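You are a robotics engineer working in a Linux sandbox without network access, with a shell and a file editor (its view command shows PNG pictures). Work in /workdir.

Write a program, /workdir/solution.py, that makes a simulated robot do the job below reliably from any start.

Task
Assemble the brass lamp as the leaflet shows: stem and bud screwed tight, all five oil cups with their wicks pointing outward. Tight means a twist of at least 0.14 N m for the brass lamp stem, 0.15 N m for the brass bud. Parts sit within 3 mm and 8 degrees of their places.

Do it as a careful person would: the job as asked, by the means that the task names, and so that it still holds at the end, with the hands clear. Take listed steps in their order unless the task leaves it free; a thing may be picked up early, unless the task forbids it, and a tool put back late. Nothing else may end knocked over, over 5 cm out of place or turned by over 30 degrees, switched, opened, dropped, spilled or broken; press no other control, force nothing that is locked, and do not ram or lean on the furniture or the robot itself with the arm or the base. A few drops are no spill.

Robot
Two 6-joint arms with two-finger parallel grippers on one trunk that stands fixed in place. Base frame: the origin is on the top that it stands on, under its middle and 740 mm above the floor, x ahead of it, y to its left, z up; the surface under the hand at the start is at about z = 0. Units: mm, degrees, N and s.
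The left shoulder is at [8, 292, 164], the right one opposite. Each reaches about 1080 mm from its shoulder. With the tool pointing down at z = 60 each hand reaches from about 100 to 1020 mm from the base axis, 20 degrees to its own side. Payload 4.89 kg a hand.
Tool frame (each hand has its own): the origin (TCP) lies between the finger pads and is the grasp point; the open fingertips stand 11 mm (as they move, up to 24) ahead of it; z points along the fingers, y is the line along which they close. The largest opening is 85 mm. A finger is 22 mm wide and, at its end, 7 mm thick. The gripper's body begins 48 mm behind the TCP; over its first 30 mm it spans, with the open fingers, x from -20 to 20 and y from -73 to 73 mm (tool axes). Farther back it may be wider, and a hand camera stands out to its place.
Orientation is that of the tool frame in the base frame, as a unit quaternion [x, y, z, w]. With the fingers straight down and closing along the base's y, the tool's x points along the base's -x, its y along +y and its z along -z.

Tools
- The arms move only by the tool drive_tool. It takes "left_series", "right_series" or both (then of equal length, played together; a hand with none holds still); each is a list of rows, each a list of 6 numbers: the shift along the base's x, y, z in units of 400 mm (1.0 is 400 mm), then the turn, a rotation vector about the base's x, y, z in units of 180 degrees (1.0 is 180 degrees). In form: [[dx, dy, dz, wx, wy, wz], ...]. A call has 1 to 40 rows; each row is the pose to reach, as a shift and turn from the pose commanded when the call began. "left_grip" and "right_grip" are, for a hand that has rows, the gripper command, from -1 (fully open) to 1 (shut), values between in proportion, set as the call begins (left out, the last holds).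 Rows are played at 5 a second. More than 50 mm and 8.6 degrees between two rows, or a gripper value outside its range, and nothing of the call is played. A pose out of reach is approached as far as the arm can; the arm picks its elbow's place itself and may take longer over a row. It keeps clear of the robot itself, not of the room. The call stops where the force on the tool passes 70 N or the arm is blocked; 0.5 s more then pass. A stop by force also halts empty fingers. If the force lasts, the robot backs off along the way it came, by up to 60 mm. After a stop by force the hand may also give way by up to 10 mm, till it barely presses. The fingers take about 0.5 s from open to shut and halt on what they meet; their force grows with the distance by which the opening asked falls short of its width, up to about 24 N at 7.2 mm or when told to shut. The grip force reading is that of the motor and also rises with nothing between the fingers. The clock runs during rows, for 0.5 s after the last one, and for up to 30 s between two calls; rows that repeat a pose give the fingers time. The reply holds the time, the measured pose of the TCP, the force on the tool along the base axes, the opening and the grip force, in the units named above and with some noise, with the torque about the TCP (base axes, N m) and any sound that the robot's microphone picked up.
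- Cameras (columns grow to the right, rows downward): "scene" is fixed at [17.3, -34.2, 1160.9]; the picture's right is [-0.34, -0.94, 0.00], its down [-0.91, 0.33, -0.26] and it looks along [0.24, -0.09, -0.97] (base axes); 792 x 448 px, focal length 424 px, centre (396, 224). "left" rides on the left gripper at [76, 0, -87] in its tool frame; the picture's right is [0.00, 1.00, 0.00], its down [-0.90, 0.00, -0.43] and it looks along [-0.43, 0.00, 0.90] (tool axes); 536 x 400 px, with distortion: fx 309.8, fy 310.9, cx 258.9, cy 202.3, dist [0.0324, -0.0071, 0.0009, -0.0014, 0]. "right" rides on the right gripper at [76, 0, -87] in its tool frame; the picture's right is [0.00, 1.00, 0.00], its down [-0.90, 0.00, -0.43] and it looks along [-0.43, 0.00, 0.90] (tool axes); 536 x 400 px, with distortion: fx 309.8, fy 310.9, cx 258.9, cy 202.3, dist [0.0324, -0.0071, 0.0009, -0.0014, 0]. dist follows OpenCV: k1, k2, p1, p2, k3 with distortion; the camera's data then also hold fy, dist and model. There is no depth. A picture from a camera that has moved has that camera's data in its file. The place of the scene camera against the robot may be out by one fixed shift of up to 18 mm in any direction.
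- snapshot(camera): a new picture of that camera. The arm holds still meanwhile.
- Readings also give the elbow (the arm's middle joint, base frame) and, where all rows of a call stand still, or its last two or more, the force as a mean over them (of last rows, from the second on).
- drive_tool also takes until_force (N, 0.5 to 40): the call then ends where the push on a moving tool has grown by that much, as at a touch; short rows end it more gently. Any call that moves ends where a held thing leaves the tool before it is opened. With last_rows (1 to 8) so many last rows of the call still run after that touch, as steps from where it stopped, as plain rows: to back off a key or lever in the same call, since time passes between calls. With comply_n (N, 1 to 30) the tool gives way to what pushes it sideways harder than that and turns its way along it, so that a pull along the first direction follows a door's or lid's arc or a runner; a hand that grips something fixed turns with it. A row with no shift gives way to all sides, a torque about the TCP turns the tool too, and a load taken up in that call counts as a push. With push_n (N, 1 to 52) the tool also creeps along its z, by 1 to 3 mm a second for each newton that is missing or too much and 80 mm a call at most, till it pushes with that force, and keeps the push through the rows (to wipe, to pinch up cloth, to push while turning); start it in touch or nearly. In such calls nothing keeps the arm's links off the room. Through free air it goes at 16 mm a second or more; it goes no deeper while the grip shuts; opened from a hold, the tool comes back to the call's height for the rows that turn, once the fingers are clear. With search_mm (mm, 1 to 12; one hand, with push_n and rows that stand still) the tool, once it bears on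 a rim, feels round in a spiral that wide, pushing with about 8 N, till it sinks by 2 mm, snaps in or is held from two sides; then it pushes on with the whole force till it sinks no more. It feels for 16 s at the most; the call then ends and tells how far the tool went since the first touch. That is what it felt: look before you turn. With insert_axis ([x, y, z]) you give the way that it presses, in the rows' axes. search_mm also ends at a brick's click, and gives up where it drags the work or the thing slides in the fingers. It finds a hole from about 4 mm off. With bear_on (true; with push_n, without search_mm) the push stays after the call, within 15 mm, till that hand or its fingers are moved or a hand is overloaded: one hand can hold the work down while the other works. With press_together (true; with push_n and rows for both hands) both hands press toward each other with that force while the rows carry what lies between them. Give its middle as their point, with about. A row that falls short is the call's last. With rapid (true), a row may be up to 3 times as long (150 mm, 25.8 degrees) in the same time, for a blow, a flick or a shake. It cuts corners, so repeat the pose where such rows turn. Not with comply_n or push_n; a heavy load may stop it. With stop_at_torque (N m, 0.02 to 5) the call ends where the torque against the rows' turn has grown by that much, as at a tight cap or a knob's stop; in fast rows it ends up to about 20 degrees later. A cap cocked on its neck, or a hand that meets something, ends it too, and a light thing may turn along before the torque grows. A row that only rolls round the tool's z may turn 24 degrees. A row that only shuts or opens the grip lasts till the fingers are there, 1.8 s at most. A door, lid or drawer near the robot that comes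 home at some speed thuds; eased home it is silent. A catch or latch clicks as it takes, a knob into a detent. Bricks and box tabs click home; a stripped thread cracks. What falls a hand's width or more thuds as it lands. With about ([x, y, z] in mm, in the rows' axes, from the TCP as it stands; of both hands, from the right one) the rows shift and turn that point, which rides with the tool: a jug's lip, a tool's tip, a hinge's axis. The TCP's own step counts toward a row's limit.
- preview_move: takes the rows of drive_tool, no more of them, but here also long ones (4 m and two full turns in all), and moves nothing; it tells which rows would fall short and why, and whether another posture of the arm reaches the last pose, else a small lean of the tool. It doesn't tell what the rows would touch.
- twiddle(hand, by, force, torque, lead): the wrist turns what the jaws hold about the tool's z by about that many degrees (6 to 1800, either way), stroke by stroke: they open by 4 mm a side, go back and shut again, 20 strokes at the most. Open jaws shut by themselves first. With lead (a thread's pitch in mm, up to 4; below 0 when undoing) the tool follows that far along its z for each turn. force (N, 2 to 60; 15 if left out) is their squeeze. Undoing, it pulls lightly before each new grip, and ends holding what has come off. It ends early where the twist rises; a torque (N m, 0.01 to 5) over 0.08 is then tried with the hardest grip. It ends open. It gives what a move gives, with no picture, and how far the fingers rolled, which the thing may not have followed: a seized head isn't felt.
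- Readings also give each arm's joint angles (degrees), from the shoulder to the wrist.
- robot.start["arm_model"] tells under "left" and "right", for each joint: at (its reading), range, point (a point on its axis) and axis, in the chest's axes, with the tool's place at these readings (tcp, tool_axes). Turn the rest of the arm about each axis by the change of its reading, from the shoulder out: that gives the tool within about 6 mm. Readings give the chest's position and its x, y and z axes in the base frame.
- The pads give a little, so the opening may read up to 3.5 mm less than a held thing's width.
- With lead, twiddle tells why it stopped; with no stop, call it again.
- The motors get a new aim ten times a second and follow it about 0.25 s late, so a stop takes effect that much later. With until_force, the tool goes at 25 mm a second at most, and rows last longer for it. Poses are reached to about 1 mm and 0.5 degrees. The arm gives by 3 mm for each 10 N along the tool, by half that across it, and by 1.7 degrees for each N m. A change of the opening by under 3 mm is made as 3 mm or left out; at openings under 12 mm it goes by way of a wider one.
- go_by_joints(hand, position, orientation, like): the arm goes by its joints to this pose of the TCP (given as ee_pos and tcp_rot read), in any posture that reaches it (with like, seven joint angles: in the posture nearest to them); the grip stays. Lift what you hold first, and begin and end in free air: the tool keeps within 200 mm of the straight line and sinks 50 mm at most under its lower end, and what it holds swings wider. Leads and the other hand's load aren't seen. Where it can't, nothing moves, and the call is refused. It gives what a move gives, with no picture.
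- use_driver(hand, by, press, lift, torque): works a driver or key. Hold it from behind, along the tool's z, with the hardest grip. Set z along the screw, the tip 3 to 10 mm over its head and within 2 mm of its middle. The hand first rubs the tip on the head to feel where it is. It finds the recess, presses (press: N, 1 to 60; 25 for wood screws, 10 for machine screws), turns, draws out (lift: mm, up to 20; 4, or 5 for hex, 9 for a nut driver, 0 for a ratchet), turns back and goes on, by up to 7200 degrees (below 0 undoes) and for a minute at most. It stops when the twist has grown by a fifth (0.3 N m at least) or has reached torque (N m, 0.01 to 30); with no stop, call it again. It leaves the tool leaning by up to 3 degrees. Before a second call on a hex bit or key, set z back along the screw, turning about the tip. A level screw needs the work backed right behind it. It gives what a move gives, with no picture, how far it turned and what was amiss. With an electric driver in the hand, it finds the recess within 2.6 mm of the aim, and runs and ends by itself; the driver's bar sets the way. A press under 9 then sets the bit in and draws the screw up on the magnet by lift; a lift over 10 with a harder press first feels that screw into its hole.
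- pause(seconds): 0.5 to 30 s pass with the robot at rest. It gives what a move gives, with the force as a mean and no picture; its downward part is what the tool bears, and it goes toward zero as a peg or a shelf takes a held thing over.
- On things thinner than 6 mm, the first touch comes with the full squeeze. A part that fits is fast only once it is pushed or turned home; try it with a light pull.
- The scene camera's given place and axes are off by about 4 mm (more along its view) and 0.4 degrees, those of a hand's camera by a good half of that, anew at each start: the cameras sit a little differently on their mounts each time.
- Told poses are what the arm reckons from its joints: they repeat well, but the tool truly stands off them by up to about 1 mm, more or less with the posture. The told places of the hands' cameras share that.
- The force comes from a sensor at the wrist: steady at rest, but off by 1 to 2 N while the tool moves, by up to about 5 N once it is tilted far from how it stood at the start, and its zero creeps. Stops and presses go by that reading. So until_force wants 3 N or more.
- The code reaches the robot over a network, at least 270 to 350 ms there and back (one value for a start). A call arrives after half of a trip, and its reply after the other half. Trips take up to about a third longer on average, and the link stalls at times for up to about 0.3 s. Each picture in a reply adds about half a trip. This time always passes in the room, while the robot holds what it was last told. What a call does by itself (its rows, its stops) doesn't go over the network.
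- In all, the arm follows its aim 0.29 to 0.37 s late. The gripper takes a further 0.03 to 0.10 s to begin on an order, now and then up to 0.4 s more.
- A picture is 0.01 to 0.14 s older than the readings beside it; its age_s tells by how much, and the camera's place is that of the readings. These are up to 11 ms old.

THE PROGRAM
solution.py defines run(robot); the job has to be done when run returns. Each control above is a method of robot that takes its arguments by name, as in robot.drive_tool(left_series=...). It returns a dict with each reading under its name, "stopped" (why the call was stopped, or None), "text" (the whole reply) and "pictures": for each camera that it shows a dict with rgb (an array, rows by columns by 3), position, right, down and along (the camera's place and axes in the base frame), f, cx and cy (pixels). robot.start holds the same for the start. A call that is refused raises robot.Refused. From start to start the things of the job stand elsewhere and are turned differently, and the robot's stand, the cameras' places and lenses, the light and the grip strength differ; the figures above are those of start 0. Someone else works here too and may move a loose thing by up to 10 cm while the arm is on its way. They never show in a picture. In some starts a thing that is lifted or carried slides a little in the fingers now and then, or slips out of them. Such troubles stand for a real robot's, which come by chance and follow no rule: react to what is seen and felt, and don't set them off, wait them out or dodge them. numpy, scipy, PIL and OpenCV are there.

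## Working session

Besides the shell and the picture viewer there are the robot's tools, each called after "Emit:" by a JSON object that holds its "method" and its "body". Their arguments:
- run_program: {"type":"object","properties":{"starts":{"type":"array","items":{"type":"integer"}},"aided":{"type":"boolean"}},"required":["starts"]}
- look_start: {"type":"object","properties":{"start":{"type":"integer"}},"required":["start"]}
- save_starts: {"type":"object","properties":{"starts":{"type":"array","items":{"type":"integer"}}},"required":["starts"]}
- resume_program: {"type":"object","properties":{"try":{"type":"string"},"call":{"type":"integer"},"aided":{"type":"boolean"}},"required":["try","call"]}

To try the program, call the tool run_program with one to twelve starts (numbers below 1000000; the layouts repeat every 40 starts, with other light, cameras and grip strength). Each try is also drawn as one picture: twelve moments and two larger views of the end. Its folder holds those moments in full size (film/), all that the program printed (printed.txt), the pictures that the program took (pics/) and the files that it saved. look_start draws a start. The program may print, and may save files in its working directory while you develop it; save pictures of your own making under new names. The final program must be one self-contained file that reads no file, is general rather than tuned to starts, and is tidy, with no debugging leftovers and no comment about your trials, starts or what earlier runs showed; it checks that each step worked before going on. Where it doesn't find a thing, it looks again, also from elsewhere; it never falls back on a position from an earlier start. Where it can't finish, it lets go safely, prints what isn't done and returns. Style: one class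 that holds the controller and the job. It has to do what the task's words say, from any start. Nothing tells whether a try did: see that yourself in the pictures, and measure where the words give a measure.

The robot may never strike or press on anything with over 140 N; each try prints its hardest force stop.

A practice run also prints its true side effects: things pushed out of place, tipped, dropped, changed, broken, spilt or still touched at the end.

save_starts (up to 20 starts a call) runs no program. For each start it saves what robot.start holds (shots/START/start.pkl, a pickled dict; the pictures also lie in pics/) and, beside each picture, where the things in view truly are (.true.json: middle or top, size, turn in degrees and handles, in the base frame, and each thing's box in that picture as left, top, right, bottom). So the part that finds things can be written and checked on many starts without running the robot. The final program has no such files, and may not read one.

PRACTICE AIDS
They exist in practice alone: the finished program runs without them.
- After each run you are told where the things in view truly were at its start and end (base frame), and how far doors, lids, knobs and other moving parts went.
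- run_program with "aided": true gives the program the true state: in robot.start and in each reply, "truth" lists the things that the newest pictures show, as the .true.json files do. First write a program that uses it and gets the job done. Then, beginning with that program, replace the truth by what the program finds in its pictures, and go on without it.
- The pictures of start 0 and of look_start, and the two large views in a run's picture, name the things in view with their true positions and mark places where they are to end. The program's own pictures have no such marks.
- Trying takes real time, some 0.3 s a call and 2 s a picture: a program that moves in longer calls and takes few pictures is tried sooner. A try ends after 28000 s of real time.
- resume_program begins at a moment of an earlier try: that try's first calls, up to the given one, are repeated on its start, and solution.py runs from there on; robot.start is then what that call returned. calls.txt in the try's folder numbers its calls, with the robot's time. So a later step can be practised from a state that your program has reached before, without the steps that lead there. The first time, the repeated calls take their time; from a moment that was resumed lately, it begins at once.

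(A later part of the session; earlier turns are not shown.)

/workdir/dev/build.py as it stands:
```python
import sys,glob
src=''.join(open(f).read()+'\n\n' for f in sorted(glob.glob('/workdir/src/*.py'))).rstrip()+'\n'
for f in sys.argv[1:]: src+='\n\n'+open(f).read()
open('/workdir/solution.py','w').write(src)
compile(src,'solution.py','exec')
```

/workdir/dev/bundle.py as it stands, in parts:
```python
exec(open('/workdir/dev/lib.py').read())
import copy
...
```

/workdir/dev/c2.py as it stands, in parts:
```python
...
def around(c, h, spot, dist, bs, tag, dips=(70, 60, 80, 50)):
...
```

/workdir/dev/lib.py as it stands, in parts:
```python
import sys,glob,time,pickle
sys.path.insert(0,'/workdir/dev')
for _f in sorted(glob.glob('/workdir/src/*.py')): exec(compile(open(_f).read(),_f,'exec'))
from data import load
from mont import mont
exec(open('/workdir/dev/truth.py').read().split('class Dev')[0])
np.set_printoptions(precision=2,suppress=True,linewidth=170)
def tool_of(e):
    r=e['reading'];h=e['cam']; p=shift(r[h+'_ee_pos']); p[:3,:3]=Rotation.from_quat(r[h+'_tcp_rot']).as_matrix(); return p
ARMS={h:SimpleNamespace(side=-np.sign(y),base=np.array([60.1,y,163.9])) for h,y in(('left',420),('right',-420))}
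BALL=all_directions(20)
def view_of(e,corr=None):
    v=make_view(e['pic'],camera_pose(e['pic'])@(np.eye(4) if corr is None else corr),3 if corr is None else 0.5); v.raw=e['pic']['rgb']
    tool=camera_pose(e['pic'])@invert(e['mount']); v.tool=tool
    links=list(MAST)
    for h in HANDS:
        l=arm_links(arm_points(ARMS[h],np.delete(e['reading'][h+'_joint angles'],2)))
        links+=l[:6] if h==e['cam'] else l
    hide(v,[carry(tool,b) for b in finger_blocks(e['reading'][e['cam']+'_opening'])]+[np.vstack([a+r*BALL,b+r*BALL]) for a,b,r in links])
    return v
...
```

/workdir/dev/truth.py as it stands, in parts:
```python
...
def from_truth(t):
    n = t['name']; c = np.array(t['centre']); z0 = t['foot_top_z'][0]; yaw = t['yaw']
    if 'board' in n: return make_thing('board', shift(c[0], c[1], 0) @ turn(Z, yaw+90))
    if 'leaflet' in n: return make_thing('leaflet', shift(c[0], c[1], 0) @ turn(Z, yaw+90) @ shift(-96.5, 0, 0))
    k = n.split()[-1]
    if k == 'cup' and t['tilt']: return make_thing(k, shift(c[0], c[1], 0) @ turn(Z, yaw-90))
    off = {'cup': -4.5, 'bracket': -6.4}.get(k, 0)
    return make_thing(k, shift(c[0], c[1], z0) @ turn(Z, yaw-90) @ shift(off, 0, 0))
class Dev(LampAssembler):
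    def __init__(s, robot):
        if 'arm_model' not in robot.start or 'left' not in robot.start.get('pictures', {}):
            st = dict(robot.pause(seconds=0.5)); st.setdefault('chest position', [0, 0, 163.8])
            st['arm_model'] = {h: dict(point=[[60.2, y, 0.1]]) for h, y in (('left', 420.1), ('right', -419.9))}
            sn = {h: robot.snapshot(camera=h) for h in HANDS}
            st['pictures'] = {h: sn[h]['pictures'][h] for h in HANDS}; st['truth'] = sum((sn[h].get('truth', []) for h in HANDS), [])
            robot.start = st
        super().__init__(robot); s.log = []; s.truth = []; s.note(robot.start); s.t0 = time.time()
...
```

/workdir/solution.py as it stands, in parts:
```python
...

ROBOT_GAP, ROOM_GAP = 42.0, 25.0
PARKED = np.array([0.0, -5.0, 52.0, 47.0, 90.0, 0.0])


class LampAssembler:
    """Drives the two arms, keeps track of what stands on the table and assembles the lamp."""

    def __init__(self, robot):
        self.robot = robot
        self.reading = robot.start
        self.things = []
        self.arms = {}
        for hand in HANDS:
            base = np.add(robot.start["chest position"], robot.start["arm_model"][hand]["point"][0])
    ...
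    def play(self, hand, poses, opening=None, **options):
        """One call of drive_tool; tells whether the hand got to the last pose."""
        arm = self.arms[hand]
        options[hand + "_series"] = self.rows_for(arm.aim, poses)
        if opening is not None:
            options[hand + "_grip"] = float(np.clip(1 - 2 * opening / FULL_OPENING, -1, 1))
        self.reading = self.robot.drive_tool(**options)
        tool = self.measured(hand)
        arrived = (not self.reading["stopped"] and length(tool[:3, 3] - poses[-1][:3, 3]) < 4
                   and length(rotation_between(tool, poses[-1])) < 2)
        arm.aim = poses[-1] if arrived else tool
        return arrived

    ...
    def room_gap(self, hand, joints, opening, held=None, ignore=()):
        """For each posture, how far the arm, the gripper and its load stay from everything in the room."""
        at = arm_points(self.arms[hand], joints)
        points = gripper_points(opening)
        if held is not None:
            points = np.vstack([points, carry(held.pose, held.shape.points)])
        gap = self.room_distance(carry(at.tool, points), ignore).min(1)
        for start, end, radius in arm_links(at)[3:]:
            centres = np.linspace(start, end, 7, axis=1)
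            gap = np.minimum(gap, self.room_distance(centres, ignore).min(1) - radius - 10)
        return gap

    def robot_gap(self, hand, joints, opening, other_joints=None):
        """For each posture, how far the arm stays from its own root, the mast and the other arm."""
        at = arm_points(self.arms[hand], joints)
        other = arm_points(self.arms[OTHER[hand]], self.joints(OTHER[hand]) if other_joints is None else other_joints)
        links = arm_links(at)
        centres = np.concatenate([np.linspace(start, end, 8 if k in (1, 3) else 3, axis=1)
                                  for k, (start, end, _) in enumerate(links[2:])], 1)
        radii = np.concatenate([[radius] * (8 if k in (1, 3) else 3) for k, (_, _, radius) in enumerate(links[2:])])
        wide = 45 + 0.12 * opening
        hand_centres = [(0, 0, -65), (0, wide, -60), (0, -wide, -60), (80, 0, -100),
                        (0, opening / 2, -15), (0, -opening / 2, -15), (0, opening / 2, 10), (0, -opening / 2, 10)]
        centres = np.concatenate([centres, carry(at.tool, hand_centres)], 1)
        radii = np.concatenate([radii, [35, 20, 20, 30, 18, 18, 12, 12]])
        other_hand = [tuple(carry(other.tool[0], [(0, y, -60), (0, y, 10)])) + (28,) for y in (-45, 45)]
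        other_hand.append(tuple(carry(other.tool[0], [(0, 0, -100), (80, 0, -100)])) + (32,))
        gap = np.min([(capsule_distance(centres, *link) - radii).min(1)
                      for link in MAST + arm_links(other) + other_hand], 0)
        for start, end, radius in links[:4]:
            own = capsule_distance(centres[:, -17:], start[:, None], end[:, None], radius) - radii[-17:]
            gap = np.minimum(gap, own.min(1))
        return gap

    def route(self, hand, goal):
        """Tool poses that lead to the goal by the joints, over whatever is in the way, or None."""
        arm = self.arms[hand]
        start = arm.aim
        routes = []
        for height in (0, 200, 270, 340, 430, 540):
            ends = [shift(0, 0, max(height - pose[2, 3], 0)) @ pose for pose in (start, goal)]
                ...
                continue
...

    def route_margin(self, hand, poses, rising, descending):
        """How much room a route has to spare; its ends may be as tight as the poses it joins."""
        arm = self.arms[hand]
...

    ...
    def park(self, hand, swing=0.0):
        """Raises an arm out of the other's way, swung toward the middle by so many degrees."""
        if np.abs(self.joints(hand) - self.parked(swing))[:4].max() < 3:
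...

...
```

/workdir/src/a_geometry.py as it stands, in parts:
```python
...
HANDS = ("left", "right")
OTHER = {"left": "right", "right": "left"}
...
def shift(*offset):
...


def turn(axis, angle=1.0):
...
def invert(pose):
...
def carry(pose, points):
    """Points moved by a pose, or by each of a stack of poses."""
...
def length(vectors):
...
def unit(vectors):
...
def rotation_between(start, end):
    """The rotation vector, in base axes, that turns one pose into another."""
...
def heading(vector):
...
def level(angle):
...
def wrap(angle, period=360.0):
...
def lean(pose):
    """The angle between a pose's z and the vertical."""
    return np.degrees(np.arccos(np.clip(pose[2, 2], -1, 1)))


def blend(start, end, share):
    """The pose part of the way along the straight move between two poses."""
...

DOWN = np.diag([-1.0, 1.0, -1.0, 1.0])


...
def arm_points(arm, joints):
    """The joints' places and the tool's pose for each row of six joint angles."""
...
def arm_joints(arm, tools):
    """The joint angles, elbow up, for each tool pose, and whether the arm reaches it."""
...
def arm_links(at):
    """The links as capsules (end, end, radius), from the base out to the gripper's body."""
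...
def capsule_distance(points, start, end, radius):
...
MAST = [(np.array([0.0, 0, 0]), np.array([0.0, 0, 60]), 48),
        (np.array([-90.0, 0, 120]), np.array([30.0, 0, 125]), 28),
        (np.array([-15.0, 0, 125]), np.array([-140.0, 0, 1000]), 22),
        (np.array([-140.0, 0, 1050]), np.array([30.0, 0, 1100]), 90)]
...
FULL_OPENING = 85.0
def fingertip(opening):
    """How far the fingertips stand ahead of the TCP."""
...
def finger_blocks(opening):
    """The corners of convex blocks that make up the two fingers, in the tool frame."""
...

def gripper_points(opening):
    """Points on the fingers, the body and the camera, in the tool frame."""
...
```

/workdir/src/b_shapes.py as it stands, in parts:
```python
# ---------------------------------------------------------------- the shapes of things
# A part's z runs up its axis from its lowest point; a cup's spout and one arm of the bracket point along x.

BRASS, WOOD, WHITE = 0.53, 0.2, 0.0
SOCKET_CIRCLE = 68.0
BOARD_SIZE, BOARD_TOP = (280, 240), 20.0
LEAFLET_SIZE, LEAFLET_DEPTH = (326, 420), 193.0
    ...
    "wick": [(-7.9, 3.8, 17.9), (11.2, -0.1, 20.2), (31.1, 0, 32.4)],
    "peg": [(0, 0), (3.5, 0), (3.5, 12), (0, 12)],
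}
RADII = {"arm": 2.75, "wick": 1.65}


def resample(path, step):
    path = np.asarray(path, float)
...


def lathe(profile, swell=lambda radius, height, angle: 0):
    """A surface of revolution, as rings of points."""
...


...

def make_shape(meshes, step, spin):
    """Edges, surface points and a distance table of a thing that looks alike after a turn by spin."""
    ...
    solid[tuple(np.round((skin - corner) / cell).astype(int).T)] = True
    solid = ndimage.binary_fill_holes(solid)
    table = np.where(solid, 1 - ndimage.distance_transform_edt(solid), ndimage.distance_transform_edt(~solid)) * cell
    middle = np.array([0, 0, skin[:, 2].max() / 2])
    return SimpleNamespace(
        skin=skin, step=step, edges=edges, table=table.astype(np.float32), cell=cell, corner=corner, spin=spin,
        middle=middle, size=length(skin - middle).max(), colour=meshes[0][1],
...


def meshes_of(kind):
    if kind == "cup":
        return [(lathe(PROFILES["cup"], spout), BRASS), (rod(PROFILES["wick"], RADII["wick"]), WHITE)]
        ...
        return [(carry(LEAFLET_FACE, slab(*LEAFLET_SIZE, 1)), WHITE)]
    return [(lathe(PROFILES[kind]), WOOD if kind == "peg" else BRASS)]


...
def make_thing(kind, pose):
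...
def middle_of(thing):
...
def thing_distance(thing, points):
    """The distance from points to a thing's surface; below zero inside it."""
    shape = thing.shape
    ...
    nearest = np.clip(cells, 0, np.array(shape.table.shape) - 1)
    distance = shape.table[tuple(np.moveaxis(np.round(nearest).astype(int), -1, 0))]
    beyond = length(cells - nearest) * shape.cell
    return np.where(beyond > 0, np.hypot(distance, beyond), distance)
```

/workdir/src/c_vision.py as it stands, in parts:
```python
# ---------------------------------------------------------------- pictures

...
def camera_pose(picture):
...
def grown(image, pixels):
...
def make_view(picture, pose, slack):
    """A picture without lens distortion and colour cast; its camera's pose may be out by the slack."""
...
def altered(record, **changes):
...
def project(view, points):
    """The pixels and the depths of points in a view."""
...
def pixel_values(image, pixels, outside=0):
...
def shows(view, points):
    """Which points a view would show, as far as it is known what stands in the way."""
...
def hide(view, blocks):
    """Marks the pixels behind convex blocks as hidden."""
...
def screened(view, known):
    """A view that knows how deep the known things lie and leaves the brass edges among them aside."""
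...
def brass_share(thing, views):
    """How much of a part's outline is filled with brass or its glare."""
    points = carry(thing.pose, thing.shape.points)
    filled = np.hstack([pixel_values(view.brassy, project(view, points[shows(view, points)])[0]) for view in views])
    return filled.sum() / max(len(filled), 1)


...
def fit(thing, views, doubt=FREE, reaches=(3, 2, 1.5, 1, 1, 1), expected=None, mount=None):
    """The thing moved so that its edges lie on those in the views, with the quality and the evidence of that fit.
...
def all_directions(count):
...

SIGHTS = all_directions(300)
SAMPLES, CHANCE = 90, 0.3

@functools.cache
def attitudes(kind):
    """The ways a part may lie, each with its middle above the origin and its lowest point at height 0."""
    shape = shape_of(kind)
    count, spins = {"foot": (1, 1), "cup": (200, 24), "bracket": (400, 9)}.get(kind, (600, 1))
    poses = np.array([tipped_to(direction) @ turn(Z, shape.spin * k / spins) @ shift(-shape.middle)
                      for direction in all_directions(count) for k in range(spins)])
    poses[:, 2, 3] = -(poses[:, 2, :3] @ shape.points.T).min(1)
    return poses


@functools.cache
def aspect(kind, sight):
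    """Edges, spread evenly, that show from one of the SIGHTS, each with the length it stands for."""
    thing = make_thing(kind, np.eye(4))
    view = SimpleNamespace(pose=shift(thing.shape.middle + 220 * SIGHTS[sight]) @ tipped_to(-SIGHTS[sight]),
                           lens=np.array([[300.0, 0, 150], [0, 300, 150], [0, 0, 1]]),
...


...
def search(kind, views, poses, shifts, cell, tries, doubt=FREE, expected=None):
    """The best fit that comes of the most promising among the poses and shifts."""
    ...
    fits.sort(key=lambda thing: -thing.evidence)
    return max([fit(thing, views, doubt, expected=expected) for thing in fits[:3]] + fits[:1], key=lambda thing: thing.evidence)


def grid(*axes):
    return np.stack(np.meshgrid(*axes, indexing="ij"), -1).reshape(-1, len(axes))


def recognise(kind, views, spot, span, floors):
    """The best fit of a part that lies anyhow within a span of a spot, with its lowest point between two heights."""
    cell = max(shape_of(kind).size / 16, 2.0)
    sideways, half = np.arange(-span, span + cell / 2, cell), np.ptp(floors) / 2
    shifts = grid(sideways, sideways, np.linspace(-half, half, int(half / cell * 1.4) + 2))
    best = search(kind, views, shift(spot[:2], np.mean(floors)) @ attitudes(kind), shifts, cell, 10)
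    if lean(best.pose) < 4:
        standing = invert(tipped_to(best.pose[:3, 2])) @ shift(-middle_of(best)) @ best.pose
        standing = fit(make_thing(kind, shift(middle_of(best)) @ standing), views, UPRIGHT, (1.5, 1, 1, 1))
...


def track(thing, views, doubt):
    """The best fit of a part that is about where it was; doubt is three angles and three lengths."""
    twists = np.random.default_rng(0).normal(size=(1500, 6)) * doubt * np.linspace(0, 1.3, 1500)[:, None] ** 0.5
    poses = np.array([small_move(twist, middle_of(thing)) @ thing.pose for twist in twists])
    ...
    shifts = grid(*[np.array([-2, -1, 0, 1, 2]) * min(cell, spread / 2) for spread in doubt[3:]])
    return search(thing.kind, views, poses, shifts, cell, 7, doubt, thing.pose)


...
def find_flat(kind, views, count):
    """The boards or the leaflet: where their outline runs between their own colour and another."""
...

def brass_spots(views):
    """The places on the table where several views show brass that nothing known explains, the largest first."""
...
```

```bash
cd /workdir && cp -r src dev/src_v0 && python3 - <<'EOF'
p='/workdir/src/a_geometry.py'; s=open(p).read()
s=s.replace('''DOWN = np.diag([-1.0, 1.0, -1.0, 1.0])
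''','''def grid(*axes):
    return np.stack(np.meshgrid(*axes, indexing="ij"), -1).reshape(-1, len(axes))


def resample(path, step):
    path = np.asarray(path, float)
    pieces = [np.linspace(a, b, max(int(np.ceil(length(b - a) / step)), 1), endpoint=False) for a, b in zip(path, path[1:])]
    return np.vstack(pieces + [path[-1:]])


DOWN = np.diag([-1.0, 1.0, -1.0, 1.0])
''')
s=s.replace('''    """The angle between a pose's z and the vertical."""
    return np.degrees(np.arccos(np.clip(pose[2, 2], -1, 1)))''','''    """The angle between a pose's z and the vertical."""
    return np.degrees(np.arccos(np.clip(pose[..., 2, 2], -1, 1)))''')
a=s.index("def gripper_points(")
s=s[:a]+'''@functools.cache
def gripper_points(opening):
    """Points on the fingers, the body and the camera, in the tool frame."""
    points = []
    for block in finger_blocks(opening):
        step = 6 if block[0, 2] > 0 else 13
        for ring in np.linspace(block[:4], block[4:], int((block[0, 2] - block[4, 2]) / step) + 1, endpoint=False):
            points.append(resample(ring[[0, 1, 3, 2, 0]], step + 2)[:-1])
    points.append(grid((-20, 0, 20), (-28, -14, 0, 14, 28), (-48,)))
    points.append(grid((-20, 0, 20), (-70, -45, 45, 70), (-80,)))
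    points.append([(x, y, z) for x, z in ((52, -92), (76, -80), (100, -69), (112, -95), (90, -125), (60, -135))
                   for y in (-24, 0, 24)])
    return np.vstack(points)
'''
open(p,'w').write(s)

p='/workdir/src/b_shapes.py'; s=open(p).read()
a=s.index("def resample("); b=s.index("def lathe(")
s=s[:a]+s[b:]
s=s.replace('''    "peg": [(0, 0), (3.5, 0), (3.5, 12), (0, 12)],\n''','')
s=s.replace('''SOCKET_CIRCLE = 68.0
''','''SEAT_HEIGHTS = {"foot": 0.0, "stem": 36.0, "bracket": 121.0, "bud": 147.0, "cup": 130.0}
SOCKET_CIRCLE = 68.0
''')
s=s.replace('''def meshes_of(kind):
    if kind == "cup":''','''def seat_of(kind, socket):
    """The pose of a part in the lamp's frame."""
    return turn(Z, 72 * socket) @ shift(SOCKET_CIRCLE * (kind == "cup"), 0, SEAT_HEIGHTS[kind])


def meshes_of(kind):
    if isinstance(kind, tuple):
        return [(carry(seat_of(*place), rings), colour) for place in kind for rings, colour in meshes_of(place[0])]
    if kind == "cup":''')
s=s.replace('''WOOD if kind == "peg" else BRASS)]''','BRASS)]')
s=s.replace('''@functools.cache
def shape_of(kind):
    step = {"foot": 1.0, "bracket": 0.7, "board": 1.5, "leaflet": 3.0}.get(kind, 0.6)
    return make_shape(meshes_of(kind), step, {"cup": 360, "bracket": 72}.get(kind, 0))
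''','''@functools.lru_cache(9)
def shape_of(kind):
    if isinstance(kind, tuple):
        return make_shape(meshes_of(kind), 1.2, max(SPINS.get(part, 0) for part, _ in kind))
    return make_shape(meshes_of(kind), {"bracket": 0.8, "board": 2.0, "leaflet": 4.0}.get(kind, 0.6), SPINS.get(kind, 0))
''')
s=s.replace('''RADII = {"arm": 2.75, "wick": 1.65}
''','''RADII = {"arm": 2.75, "wick": 1.65}
SPINS = {"cup": 360, "bracket": 72}
''')
s=s.replace('''# A part's z runs up its axis from its lowest point; a cup's spout and one arm of the bracket point along x.
''','''# A part's z runs up its axis from its lowest point; a cup's spout and one arm of the bracket point along x.
# The lamp, as far as it is built, is one thing: its kind is a tuple of places, each (kind of part, socket).
''')
s=s.replace('''    solid = ndimage.binary_fill_holes(solid)
    table = np.where(solid, 1 - ndimage.distance_transform_edt(solid), ndimage.distance_transform_edt(~solid)) * cell
''','''    table = distances_from(ndimage.binary_fill_holes(solid)) * cell
''')
s=s.replace("table=table.astype(np.float32)","table=table.astype(np.float16)")
s=s.replace('''def make_shape(''','''def distances_from(solid):
    """For each cell of a block, how many cells away the nearest solid one is."""
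    nearest = ndimage.distance_transform_edt(~solid, return_distances=False, return_indices=True)
    return np.sqrt(sum((found - own).astype(np.float32) ** 2 for found, own in zip(nearest, np.indices(solid.shape, np.int32, True))))


def make_shape(''')
s=s.replace('''    """The distance from points to a thing's surface; below zero inside it."""''','''    """The distance from points to a thing."""''')
s=s.replace("distance = shape.table[tuple(np.moveaxis(np.round(nearest).astype(int), -1, 0))]","distance = shape.table[tuple(np.moveaxis(np.round(nearest).astype(int), -1, 0))].astype(float)")
s=s.replace("return np.where(beyond > 0, np.hypot(distance, beyond), distance)","return np.sqrt(distance ** 2 + beyond * (beyond + 1.7 * np.minimum(distance, 35)))")
open(p,'w').write(s)

p='/workdir/src/c_vision.py'; s=open(p).read()
a=s.index("def grid("); b=s.index("def recognise(")
s=s[:a]+s[b:]
s=s.replace('''    count, spins = {"foot": (1, 1), "cup": (200, 24), "bracket": (400, 9)}.get(kind, (600, 1))''','''    counts = {"cup": (160, 20), "bracket": (300, 9), "stem": (600, 1), "bud": (300, 1)}
    count, spins = counts.get(kind, (1, max(shape.spin // 6, 1)))''')
s=s.replace('''@functools.cache
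def aspect(''','''@functools.lru_cache(1500)
def aspect(''')
s=s.replace("shift(thing.shape.middle + 220 * SIGHTS[sight])","shift(thing.shape.middle + max(220, 2.5 * thing.shape.size) * SIGHTS[sight])")
s=s.replace('''    return max([fit(thing, views, doubt, expected=expected) for thing in fits[:3]] + fits[:1], key=lambda thing: thing.evidence)''','''    fits += [fit(thing, views, doubt, expected=expected) for thing in fits[:1 + tries // 4]]
    return max(fits, key=lambda thing: thing.evidence)''')
s=s.replace('''def track(thing, views, doubt):''','''def track(thing, views, doubt, tries=6):''').replace("return search(thing.kind, views, poses, shifts, cell, 7, doubt, thing.pose)","return search(thing.kind, views, poses, shifts, cell, tries, doubt, thing.pose)")
s=s.replace('''    twists = np.random.default_rng(0).normal(size=(1500, 6)) * doubt * np.linspace(0, 1.3, 1500)[:, None] ** 0.5''','''    twists = np.random.default_rng(0).normal(size=(200 * tries, 6)) * doubt * np.linspace(0, 1.3, 200 * tries)[:, None] ** 0.5''')
s=s.replace('''    filled = np.hstack([pixel_values(view.brassy, project(view, points[shows(view, points)])[0]) for view in views])
    return filled.sum() / max(len(filled), 1)''','''    filled = np.hstack([pixel_values(view.brassy, project(view, points[shows(view, points)])[0]) for view in views])
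    return (filled.sum() + 1) / (len(filled) + 1)''')
a=s.index("def brass_spots(")
s=s[:a]+'''def brass_spots(views, lamp):
    """The places on the table or the lamp where several views show brass that nothing known explains, largest first."""
    layers = [(np.arange(-150, 800, 6), np.arange(-800, 800, 6), (10, 20, 30, 42))]
    if lamp and len(lamp.kind) > 1:
        layers.append((*(lamp.pose[:2, 3:] + np.arange(-96, 97, 6)), (125, 140, 155, 170)))
    spots = []
    for axes in layers:
        cells, yes, no = grid(*axes), 0, 0
        for view in views:
            pixels = project(view, cells)[0]
            seen = shows(view, cells) & (pixel_values(grown(view.brass_known, 5), pixels) == 0)
            yes = yes + (seen & (pixel_values(grown(view.yellow > 0.36, 1), pixels) > 0))
            no = no + (seen & (pixel_values(view.brassy, pixels) == 0))
        filled = ((yes >= 2) & (no <= yes / 4)).reshape(*map(len, axes))
        labels, count = ndimage.label(ndimage.binary_dilation(filled, np.ones((3, 3, 7))))
        spots += [cells[filled.ravel()][labels[filled] == label] for label in range(1, count + 1)]
    return [points.mean(0) for points in sorted(spots, key=len, reverse=True) if len(points) >= 5]


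def best_views(views, spot):
    """Up to three views that show a spot well, from sides that differ."""
    probe, chosen = spot + 20 * BALL + 10 * Z, []
    rated = [(shows(view, probe).mean(), view.pose[:3, 3] - spot, view) for view in views]
    rated = [[share / length(sight), unit(sight), view] for share, sight, view in rated if share > 0.5]
    while rated and len(chosen) < 3:
        _, sight, view = rated.pop(int(np.argmax([entry[0] for entry in rated])))
        chosen.append(view)
        for entry in rated:
            entry[0] *= min(length(entry[1] - sight) + 0.3, 1)
    return chosen
'''
s=s.replace("SIGHTS = all_directions(300)","SIGHTS, BALL = all_directions(300), all_directions(20)")
open(p,'w').write(s)
EOF
cat > src/d_motion.py <<'EOF'
# ---------------------------------------------------------------- ways to hold a part

# The height on the part at which the pads touch, its width there, the openings to come with, how far the
# fingertips may reach past that height, the headings of the jaws, and how much a grip of that family is disliked.
ALL_ROUND = range(0, 360, 15)
GRIP_FAMILIES = {
    "stem": [(66, 30, (48,), (18, 11, 6), ALL_ROUND, 0)],
    "bracket": [(20, 30, (48,), (6, 2), ALL_ROUND, 0)],
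    "bud": [(20, 26, (44, 37), (11, 7, 3), ALL_ROUND, 0)],
    "cup": [(26, 42, (58, 51), (15, 10, 5), [angle for angle in ALL_ROUND if abs(wrap(angle, 180)) <= 45], 0),
            (26, 51, (66, 60), (15, 10, 5), (90, 270), 12),
            (5, 8, (24,), (4,), range(0, 360, 30), 40)],
}


@functools.cache
def grips_for(kind):
    """The ways to hold a part, each with the tool's pose in the part's frame."""
    grips, top = [], shape_of(kind).skin[:, 2].max()
    for height, width, openings, bites, headings, dislike in GRIP_FAMILIES[kind]:
        for opening, bite, angle, pitch in itertools.product(openings, bites, headings, range(-180, 180, 15)):
            pose = shift(4.5 * (width > 45), 0, height) @ turn(Z, angle) @ turn(Y, pitch) @ DOWN
            beside_spout = abs(wrap(angle, 180)) ** 2 / 300 if kind == "cup" and width == 42 else 0
            grips.append(SimpleNamespace(
                pose=pose @ shift(0, 0, bite - fingertip(width)), width=width, opening=opening, pitch=pitch,
                advance=fingertip(width) - fingertip(opening), way=max(bite + top - height + 22, 60),
                cost=dislike + beside_spout + (pitch / 15) ** 2 + bites[0] - bite + openings[0] - opening))
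    return grips


# ---------------------------------------------------------------- the job

ROBOT_GAP, ROOM_GAP = 42.0, 25.0
PARKED = np.array([0.0, -5.0, 52.0, 47.0, 90.0, 0.0])
SWINGS = (0.0, 60.0)


class LampAssembler:
    """Drives the two arms, keeps track of what stands on the table and assembles the lamp."""

    def __init__(self, robot):
        self.robot = robot
        self.reading = robot.start
        self.scenery, self.loose, self.lamp = [], [], None
        self.mishaps = []
        self.active = HANDS[0]
        self.arms = {}
        for hand in HANDS:
            base = np.add(robot.start["chest position"], robot.start["arm_model"][hand]["point"][0])
            self.arms[hand] = SimpleNamespace(
                side=-np.sign(base[1]), base=base, held=None, correction=np.eye(4), slack=3.0,
                mount=invert(self.tool(hand)) @ camera_pose(robot.start["pictures"][hand]))

    # ------------------------------------------------------------ readings and plain moves

    def tool(self, hand):
        pose = shift(self.reading[hand + "_ee_pos"])
        pose[:3, :3] = Rotation.from_quat(self.reading[hand + "_tcp_rot"]).as_matrix()
        return pose

    def joints(self, hand):
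        return np.delete(self.reading[hand + "_joint angles"], 2)

    def opening(self, hand):
        return self.reading[hand + "_opening"]

    def play(self, hand, poses, opening=None, **options):
        """One call of drive_tool; tells whether the hand got to the last pose."""
        start = self.tool(hand)
        options[hand + "_series"] = [[*((pose[:3, 3] - start[:3, 3]) / 400), *(rotation_between(start, pose) / 180)]
                                     for pose in poses]
        if opening is not None:
            options[hand + "_grip"] = float(np.clip(1 - 2 * opening / FULL_OPENING, -1, 1))
        self.reading = self.robot.drive_tool(**options)
        end = self.tool(hand)
        return (not self.reading["stopped"] and length(end[:3, 3] - poses[-1][:3, 3]) < 4
                and length(rotation_between(end, poses[-1])) < 2.5)

    def follow(self, hand, poses, **options):
        """Plays poses, and the way between them, in as many calls as they need."""
        poses = list(poses)
        while poses:
            start = self.tool(hand)
            poses[:1] = self.line(start, poses[0], 49)
            count = len(list(itertools.takewhile(lambda pose: length(rotation_between(start, pose)) < 165, poses[:40])))
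            if not self.play(hand, poses[:count], **options):
                return False
            poses = poses[count:]
        return True

    @staticmethod
    def line(start, end, step=45.0):
        count = max(length(end[:3, 3] - start[:3, 3]) / step, length(rotation_between(start, end)) / 8, 1)
        return [blend(start, end, share) for share in np.linspace(0, 1, int(np.ceil(count)) + 1)[1:]]

    def slide(self, hand, goal, step, **options):
        """Moves a hand along a straight line, by a step each row."""
        return self.follow(hand, self.line(self.tool(hand), goal, step) + [goal], **options)

    def set_jaws(self, hand, opening):
        self.play(hand, [self.tool(hand)] * 3, opening)

    # ------------------------------------------------------------ keeping clear

    def things(self, but=None):
        return [thing for thing in self.scenery + self.loose + [self.lamp] if thing and thing is not but]

    def room_distance(self, points, but=None):
        """The distance from points to the table, the wall behind it and the things on it, exact up to 100 mm."""
        wall = max([thing.pose[0, 3] + LEAFLET_DEPTH + 45 for thing in self.scenery if thing.kind == "leaflet"] + [700])
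        distance = np.minimum(points[..., 2] - (0 if self.lamp else 250), wall - points[..., 0])
        for thing in self.things(but):
            near = length(points - middle_of(thing)) < thing.shape.size + 100
            distance[near] = np.minimum(distance[near], thing_distance(thing, points[near]))
        return distance

    def room_gap(self, hand, joints, opening, held=None, but=None):
        """For each posture, how far the arm, the gripper and its load stay from everything in the room."""
        at = arm_points(self.arms[hand], joints)
        points = gripper_points(round(opening))
        if held:
            points = np.vstack([points, carry(held.pose, held.shape.points[::2])])
        gap = self.room_distance(carry(at.tool, points), but).min(1)
        links = arm_links(at)[3:]
        centres = np.stack([np.linspace(start, end, 7, axis=1) for start, end, _ in links], 1)
        radii = np.array([radius for _, _, radius in links])
        return np.minimum(gap, (self.room_distance(centres, but).min(2) - radii - 10).min(1))

    def robot_gap(self, hand, joints, opening, other_joints):
        """For each posture, how far the arm stays from its own root, the mast and the other arm."""
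        at, other = arm_points(self.arms[hand], joints), arm_points(self.arms[OTHER[hand]], other_joints)
        links, counts = arm_links(at), (3, 8, 3, 8, 3, 3, 3)
        wide, half = 45 + 0.12 * opening, opening / 2
        balls = np.array([(0, 0, -65, 35), (0, wide, -60, 20), (0, -wide, -60, 20), (80, 0, -100, 30),
                          (0, half, -15, 18), (0, -half, -15, 18), (0, half, 10, 12), (0, -half, 10, 12)])
        centres = np.concatenate([np.linspace(start, end, count, axis=1) for (start, end, _), count in zip(links[2:], counts)]
                                 + [carry(at.tool, balls[:, :3])], 1)
        radii = np.hstack([np.repeat([radius for _, _, radius in links[2:]], counts), balls[:, 3]])
        other_hand = [(*carry(other.tool[0], ends), 30) for ends in
                      ([(0, 45, -60), (0, 45, 10)], [(0, -45, -60), (0, -45, 10)], [(0, 0, -100), (80, 0, -100)])]
        gaps = [(capsule_distance(centres, *link) - radii).min(1) for link in MAST + arm_links(other) + other_hand]
        gaps += [(capsule_distance(centres[:, -17:], start[:, None], end[:, None], radius) - radii[-17:]).min(1)
                 for start, end, radius in links[:4]]
        return np.min(gaps, 0)

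    def strain(self, hand, tools, opening, room, held=None, but=None):
        """How awkward each tool pose is, for each swing of the other arm; infinite where it can't be taken.

        Room is the least and the comfortable distance from the things around.
        """
        tools = np.reshape(tools, (-1, 4, 4))
        joints, good = arm_joints(self.arms[hand], tools)
        strain = np.full((len(SWINGS), len(tools)), np.inf)
        if good.any():
            gap = self.room_gap(hand, joints[good], opening, held, but)
            strain[:, good] = np.where(gap < room[0], np.inf, 15 * np.maximum(room[1] - gap, 0) / np.ptp(room))
            good = np.isfinite(strain[0])
        for k, swing in enumerate(SWINGS if good.any() else ()):
            gap = self.robot_gap(hand, joints[good], opening, self.parked(swing))
            strain[k, good] += np.where(gap < 18, np.inf, (np.maximum(52 - gap, 0) / 3) ** 2) + 8 * bool(swing)
        for other, pose in self.mishaps:
            apart = length(tools[:, :3, 3] - pose[:3, 3]) / 40 + length((tools - pose)[:, :3, :3].reshape(-1, 9))
            strain += 60 * np.exp(-2 * apart ** 2) * (other == hand)
        return strain + np.maximum(np.abs(joints[:, 5]) - 135, 0) + np.maximum(np.abs(joints[:, 4] - 90) - 55, 0)

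    def route(self, hand, goal, opening):
        """Tool poses that lead to the goal by the joints, over whatever is in the way, or None."""
        arm, start, routes = self.arms[hand], self.tool(hand), [(-np.inf, None)]
        lowest = min(start[2, 3], goal[2, 3])
        for height in [0] + [height for height in (150, 210, 270, 340, 430, 540) if height > lowest + 20]:
            ends = [shift(0, 0, max(height - pose[2, 3], 0)) @ pose for pose in (start, goal)]
            rise = self.line(start, ends[0]) if height > start[2, 3] else []
            descent = self.line(ends[1], goal) if height > goal[2, 3] else []
            joints, reached = arm_joints(arm, ends)
            if height and not reached.all():
                continue
            for middle in (joints.mean(0), (joints.mean(0) * (2, 1, 1, 1, 1, 2) + PARKED * (0, 1, 1, 1, 1, 0)) / 2):
                poses = rise + self.joint_line(hand, [joints[0], middle, joints[1]], ends) + descent
                margin = self.route_margin(hand, [start] + poses, opening, len(rise), len(descent))
                if margin >= 0:
                    return poses
                routes.append((margin, poses))
        margin, poses = max(routes, key=lambda entry: entry[0])
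        return poses if margin > -10 else None

    def joint_line(self, hand, postures, ends):
        """The rows of a move that leads through some postures from one tool pose to another."""
        fine = arm_points(self.arms[hand], np.vstack([np.linspace(a, b, 60) for a, b in zip(postures, postures[1:])])).tool
        turned = np.degrees(Rotation.from_matrix(fine[1:, :3, :3] @ fine[:-1, :3, :3].transpose(0, 2, 1)).magnitude())
        rows = np.cumsum(np.maximum(length(np.diff(fine[:, :3, 3], axis=0)) / 42, turned / 7.2))
        marks = np.searchsorted(rows, np.linspace(0, rows[-1], int(rows[-1]) + 2)[1:-1]) + 1
        poses = [ends[0], *fine[marks], ends[1]]
        return [pose for a, b in zip(poses, poses[1:]) for pose in self.line(a, b, 49)]

    def route_margin(self, hand, poses, opening, rising, descending):
        """How much room a route has to spare; its ends may be as tight as the poses it joins."""
        dense = np.array([pose for a, b in zip(poses, poses[1:]) for pose in (a, blend(a, b, 0.5))] + poses[-1:])
        joints, reached = arm_joints(self.arms[hand], dense)
        if not reached[2:].all():
            return -np.inf
        room = self.room_gap(hand, joints, opening, self.arms[hand].held)
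        robot = self.robot_gap(hand, joints, opening, self.joints(OTHER[hand]))
        from_start, to_goal = (length(dense[:, :3, 3] - dense[end, :3, 3]) for end in (0, -1))
        index = np.arange(len(dense))
        from_start[index <= 2 * rising] = to_goal[index >= len(dense) - 1 - 2 * descending] = 0
        spare = room - np.minimum(ROOM_GAP, np.minimum(room[0] + from_start / 4, room[-1] + to_goal / 4) - 1)
        robot -= np.minimum(ROBOT_GAP, np.minimum(robot[0] + from_start / 8, robot[-1] + to_goal / 8) - 4)
        return min(np.where(room < 8, 10 * spare, spare).min(), robot.min())

    def travel(self, hand, goal, opening=None):
        """Moves a hand through free air; tells whether it got there, and remembers the goal if it didn't."""
        poses = self.route(hand, goal, max(opening or 0, self.opening(hand)))
        if poses and self.follow(hand, poses + [goal], opening=opening):
            return True
        self.mishaps.append((hand, goal))
        return False

    @staticmethod
    def parked(swing):
        return PARKED + (swing, 0, 0, 0, 0, 0)

    def is_parked(self, hand, swing):
        return np.abs(self.joints(hand) - self.parked(swing))[:5].max() < 4

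    def park(self, hand, swing=0.0):
        """Raises an arm out of the other's way, swung toward the middle by so many degrees."""
        for _ in range(3):
            joints = self.parked(swing)
            joints[5] = np.clip(self.joints(hand)[5], -100, 100)
            if self.is_parked(hand, swing) or self.travel(hand, arm_points(self.arms[hand], joints).tool[0]):
                return True
            self.slide(hand, shift(0, 0, 30) @ self.tool(hand) @ shift(0, 0, -30), 5, until_force=10)
        return False

    def visit(self, hand, swing, goal, opening):
        """Takes a hand to a pose after the other arm has made room."""
        other = OTHER[hand]
        if not self.is_parked(other, swing):
            if not (self.park(self.active) and self.park(OTHER[self.active]) and self.park(other, swing)):
                return False
        self.active = hand
        return self.travel(hand, goal, opening)
EOF
cat > src/e_job.py <<'EOF'
    # ------------------------------------------------------------ looking

    def look(self, hand):
        """A view from a hand's camera, with the robot's own parts masked."""
        arm, other = self.arms[hand], OTHER[hand]
        picture = self.robot.snapshot(camera=hand)["pictures"][hand]
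        view = make_view(picture, camera_pose(picture) @ arm.correction, arm.slack)
        view.tool = camera_pose(picture) @ invert(arm.mount)
        links = (MAST + arm_links(arm_points(arm, self.joints(hand)))[:6]
                 + arm_links(arm_points(self.arms[other], self.joints(other))))
        hide(view, [carry(view.tool, block) for block in finger_blocks(self.opening(hand))]
             + [np.vstack([start + radius * BALL, end + radius * BALL]) for start, end, radius in links])
        return view

    def outlooks(self, hand, spot, distance, dips, but):
        """Tool poses from which a hand's camera sees a spot: their bearings, postures and costs for each swing."""
        arm, sights, tools = self.arms[hand], grid(distance * np.array([1, 1.35]), range(0, 360, 20), dips), []
        for reach, bearing, dip in sights:
            camera = shift(spot) @ turn(Z, bearing + 90) @ turn(X, 90 + dip) @ shift(0, 0, -reach) @ turn(X, -8)
            tools.append(camera @ invert(arm.mount))
        tools = np.array(tools)
        joints = arm_joints(arm, tools)[0]
        probes = spot + np.array([0 * X, X, -X, Y, -Y]) * distance / 12
        rays = np.linspace(probes, carry(tools, [arm.mount[:3, 3]]), 24, axis=2)[:, :, 2:]
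        blocked = self.room_distance(rays, but) < 3 if self.lamp else False
        for start, end, radius in (MAST + arm_links(arm_points(arm, joints))[:6]
                                   + arm_links(arm_points(self.arms[OTHER[hand]], self.parked(0)))[:4]):
            blocked = blocked | (capsule_distance(rays, start.reshape(-1, 1, 1, 3), end.reshape(-1, 1, 1, 3), radius) < 10)
        costs = 60 * blocked.any(2).mean(1) + 40 * (sights[:, 0] / distance - 1) + np.abs(sights[:, 2] - dips[0]) / 3
        return SimpleNamespace(hand=hand, tools=tools, joints=joints, bearings=sights[:, 1],
                               costs=costs + self.strain(hand, tools, FULL_OPENING, (20, 35)))

    def look_round(self, spot, distance, count, dips=(58, 70, 45, 32), hands=HANDS, but=None):
        """Views of a spot from several sides."""
        choices, views = [self.outlooks(hand, np.array(spot, float), distance, dips, but) for hand in hands], []
        for _ in range(count + 4):
            costs = np.array([choice.costs + 14 * (choice.hand != self.active)
                              + (np.abs(choice.joints - self.joints(choice.hand)) * (1, 1, 1, 1, 1, 0.6)).max(1) / 15
                              for choice in choices])
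            which, swing, index = np.unravel_index(costs.argmin(), costs.shape)
            if len(views) == count or np.isinf(costs.min()):
                break
            choice = choices[which]
            if self.visit(choice.hand, SWINGS[swing], choice.tools[index], FULL_OPENING):
                views.append(self.look(choice.hand))
            for other in choices:
                other.costs += np.maximum(80 - np.abs(wrap(other.bearings - choice.bearings[index])), 0)
        return views

    def locate_lamp(self, views):
        """Updates the lamp's pose, also if it has been moved; tells whether the views show it."""
        lamp = track(self.lamp, views, ON_TABLE, 2)
        if lamp.quality < SURE:
            lamp = max(lamp, find_lamp(lamp.kind, views, lamp.pose[:3, 3], 120), key=lambda thing: thing.evidence)
        if lamp.quality > LIKELY:
            self.lamp = make_thing(lamp.kind, lamp.pose)
        return lamp.quality > LIKELY

    def calibrate(self, hand):
        """Finds how a camera really sits on its hand, from views of the foot from four sides."""
        arm = self.arms[hand]
        for _ in range(3):
            views = self.look_round(middle_of(self.lamp), 230, 4, (70, 58), (hand,))
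            if len(views) > 2 and self.locate_lamp(views):
                foot = fit(self.lamp, [altered(view, slack=0.5) for view in views], (0.1, 0.1, 1, 30, 30, 0.1),
                           (6, 5, 4, 3, 2, 2, 1.5, 1, 1, 1), shift(self.lamp.pose[:2, 3], 0), (0.2, 0.2, 0.2, 3, 3, 3))
                if foot.quality > SURE:
                    self.lamp, arm.correction, arm.slack = make_thing(foot.kind, foot.pose), foot.mount_error, 0.5
                    return True
        return False

    def unmounted(self):
        """The kinds of the parts that are still to go on the lamp, in their order."""
        return PARTS[len(self.lamp.kind) - 1:] if self.lamp else PARTS

    def unfound(self):
        found = [part.kind for part in self.loose]
        return [kind for kind in dict.fromkeys(self.unmounted()) if found.count(kind) < self.unmounted().count(kind)]

    def take_stock(self, views):
        """Forgets the loose parts that the views show to be gone, and recognises the ones that are new."""
        self.loose = [part for part in self.loose if brass_share(part, views) > 0.6]
        tried = []
        while self.unfound():
            shown = [screened(view, self.things()) for view in views]
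            spots = [spot for spot in brass_spots(shown, self.lamp) if all(length(spot - old) > 12 for old in tried)]
            if not spots or len(tried) > 20:
                break
            for spot in spots:
                near = best_views(shown, spot)
                if len(near) > 1 and self.unfound() and all(thing_distance(part, spot) > 12 for part in self.loose):
                    floors = (-2, 26) if spot[2] < 100 else (105, 160)
                    part = max((recognise(kind, near, spot, max(14, 0.4 * shape_of(kind).size), floors)
                                for kind in self.unfound()), key=lambda thing: thing.evidence)
                    if part.quality > LIKELY and part.evidence > 10:
                        self.loose.append(make_thing(part.kind, part.pose))
            tried += spots

    def survey(self, dips):
        """Looks the whole table over from high up; tells whether the lamp's foot is there."""
        views = [view for spot in OVERVIEW for view in self.look_round(spot, 500, 2, dips)]
        if not views:
            return False
        self.scenery = find_flat("board", views, 2) + find_flat("leaflet", views, 1)
        shown = [screened(view, self.scenery) for view in views]
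        for spot in brass_spots(shown, None)[:3]:
            near = best_views(shown, spot)
            lamp = near and find_lamp(self.lamp.kind if self.lamp else (("foot", 0),), near, spot, 50)
            if lamp and lamp.quality > LIKELY:
                self.lamp = make_thing(lamp.kind, lamp.pose)
                self.take_stock(views)
                return True
        return False

    def examine(self, part):
        """A part's pose from two close views, or None if it isn't where it was thought to be."""
        middle, floor = middle_of(part), carry(part.pose, part.shape.points)[:, 2].min()
        views = self.look_round(middle, 150 + 0.8 * part.shape.size, 2, but=part)
        if len(views) < 2:
            return None
        if length((middle - self.lamp.pose[:3, 3])[:2]) < 100:
            self.locate_lamp([screened(view, [part]) for view in views])
        views = [screened(view, self.things(part)) for view in views]
        seen = recognise(part.kind, views, middle, 12, (max(floor - 12, -2), floor + 10))
        return make_thing(seen.kind, seen.pose) if seen.quality > LIKELY else None

    def find(self, kind):
        """A loose part of a kind, freshly examined; where it is missing, the search widens step by step."""
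        places = NOOKS + [None] + NOOKS
        for _ in range(len(places) + 10):
            part = next((part for part in self.loose if part.kind == kind), None)
            if part:
                seen = self.examine(part)
                self.loose = [other for other in self.loose if other is not part]
                if seen:
                    self.loose.insert(0, seen)
                    return seen
                x, y, z = middle_of(part)
                places = [(x, y, 20 + z / 4)] * 2 + places
            elif not places:
                break
            elif spot := places.pop(0):
                views = self.look_round(spot, 330, 3, (50, 35, 65))
                if views and length(np.subtract(spot, self.lamp.pose[:3, 3])) < 200:
                    self.locate_lamp(views)
                if views:
                    self.take_stock(views)
            else:
                self.survey((60, 72))
        return None

    # ------------------------------------------------------------ planning

    def lamp_seats(self, kind, _grip=None):
        """The poses in which a part of a kind may go on the lamp."""
        if kind == "cup":
            return [self.lamp.pose @ seat_of(kind, socket) for socket in range(5) if (kind, socket) not in self.lamp.kind]
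        yaws = range(-180, 180, 72 if kind == "bracket" else 30)
        return [shift(self.lamp.pose[:2, 3], SEAT_HEIGHTS[kind]) @ turn(Z, yaw) for yaw in yaws]

    def table_seats(self, kind, grip):
        """Poses on free parts of the table, as near to upright as a grip allows."""
        spots = grid(range(170, 440, 30), range(-330, 331, 30), [15])
        free = np.min([thing_distance(thing, spots) for thing in self.things()], 0)
        spots = spots[np.argsort(length(spots - (300, 0, 0)) / 20 - np.minimum(free, shape_of(kind).size + 45))[:3]]
        attitude = turn(unit(np.cross(Z, grip[:3, 2])), max(lean(grip @ DOWN) - 50, 0))
        attitude[2, 3] = -carry(attitude, shape_of(kind).points)[:, 2].min()
        return [shift(spot[:2], 0) @ turn(Z, yaw) @ attitude for spot in spots for yaw in range(0, 360, 45)]

    def seat_strain(self, hand, grip, pose, seats):
        """How awkward it is, for each swing, to put a part that is held in a pose on each seat and draw back."""
        tools = np.array(seats) @ pose
        ways = [tools @ shift(0, 0, grip.advance), tools @ shift(0, 0, -25), tools @ shift(0, 0, -grip.way),
                shift(0, 0, 25) @ tools, shift(0, 0, 75) @ tools]
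        return self.strain(hand, ways, grip.opening, TIGHT).reshape(len(SWINGS), len(ways), -1).max(1)

    def plan(self, part, seats_for=None, grips=None, limit=np.inf):
        """The easiest way to take hold of a part and to bring it to one of the seats, or None."""
        grips = grips or grips_for(part.kind)
        tools = part.pose @ np.array([grip.pose for grip in grips])
        tilts, options = lean(tools @ DOWN), []
        for hand in HANDS:
            joints, good = arm_joints(self.arms[hand], tools)
            costs = (tilts / 15) ** 2 + np.abs(joints[:, 5]) / 40 + 5 * (hand != self.active) + [grip.cost for grip in grips]
            options += [(costs[k], k, hand) for k in np.flatnonzero(good & (tilts < 68))]
        best = SimpleNamespace(cost=limit, hand=None)
        for cost, k, hand in sorted(options):
            if cost >= best.cost - 3:
                break
            grip = grips[k]
            way = np.array([tools[k] @ shift(0, 0, z) for z in (grip.advance, -12, -25, -40, -grip.way)])
            fingers = carry(way, gripper_points(grip.opening))
            if fingers[..., 2].min() < TIGHT[0] or thing_distance(part, fingers).min() < 1:
                continue
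            costs = cost + self.strain(hand, [*way, shift(0, 0, 20) @ way[3]], grip.opening, TIGHT, but=part).max(1)
            if seats_for and costs.min() < best.cost:
                costs = costs + self.seat_strain(hand, grip, grip.pose, seats_for(part.kind, grip.pose)).min(1)
            if costs.min() < best.cost:
                best = SimpleNamespace(cost=costs.min(), hand=hand, swing=costs.argmin(), grip=grip, seats_for=seats_for)
        return best if best.hand else None

    def choose_seat(self, plan, seats_for):
        """The seat that is easiest for the part as it is really held, or None."""
        arm = self.arms[plan.hand]
        pose = invert(arm.held.pose)
        seats = seats_for(arm.held.kind, pose)
        joints = arm_joints(arm, np.array(seats) @ pose)[0]
        costs = self.seat_strain(plan.hand, plan.grip, pose, seats)[plan.swing] + length(joints - self.joints(plan.hand)) / 30
        return seats[costs.argmin()] if np.isfinite(costs.min()) else None

    # ------------------------------------------------------------ handling

    def reach_for(self, part, plan, doubt):
        """Brings the open jaws round a part, after a last look at it; tells whether they got there."""
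        hand, grip = plan.hand, plan.grip
        if not self.visit(hand, SWINGS[plan.swing], part.pose @ grip.pose @ shift(0, 0, -grip.way), grip.opening):
            return False
        view = screened(self.look(hand), [thing for thing in self.things() if length(middle_of(thing) - middle_of(part)) > 8])
        seen = fit(part, [view], doubt, expected=part.pose)
        goal = seen.pose @ grip.pose
        if seen.quality > LIKELY and self.follow(hand, [goal @ shift(0, 0, -grip.way)] * 2) \
                and self.slide(hand, goal, 4, until_force=6):
            return True
        self.mishaps.append((hand, goal))
        self.slide(hand, goal @ shift(0, 0, -grip.way), 10)
        return False

    def let_go(self, plan):
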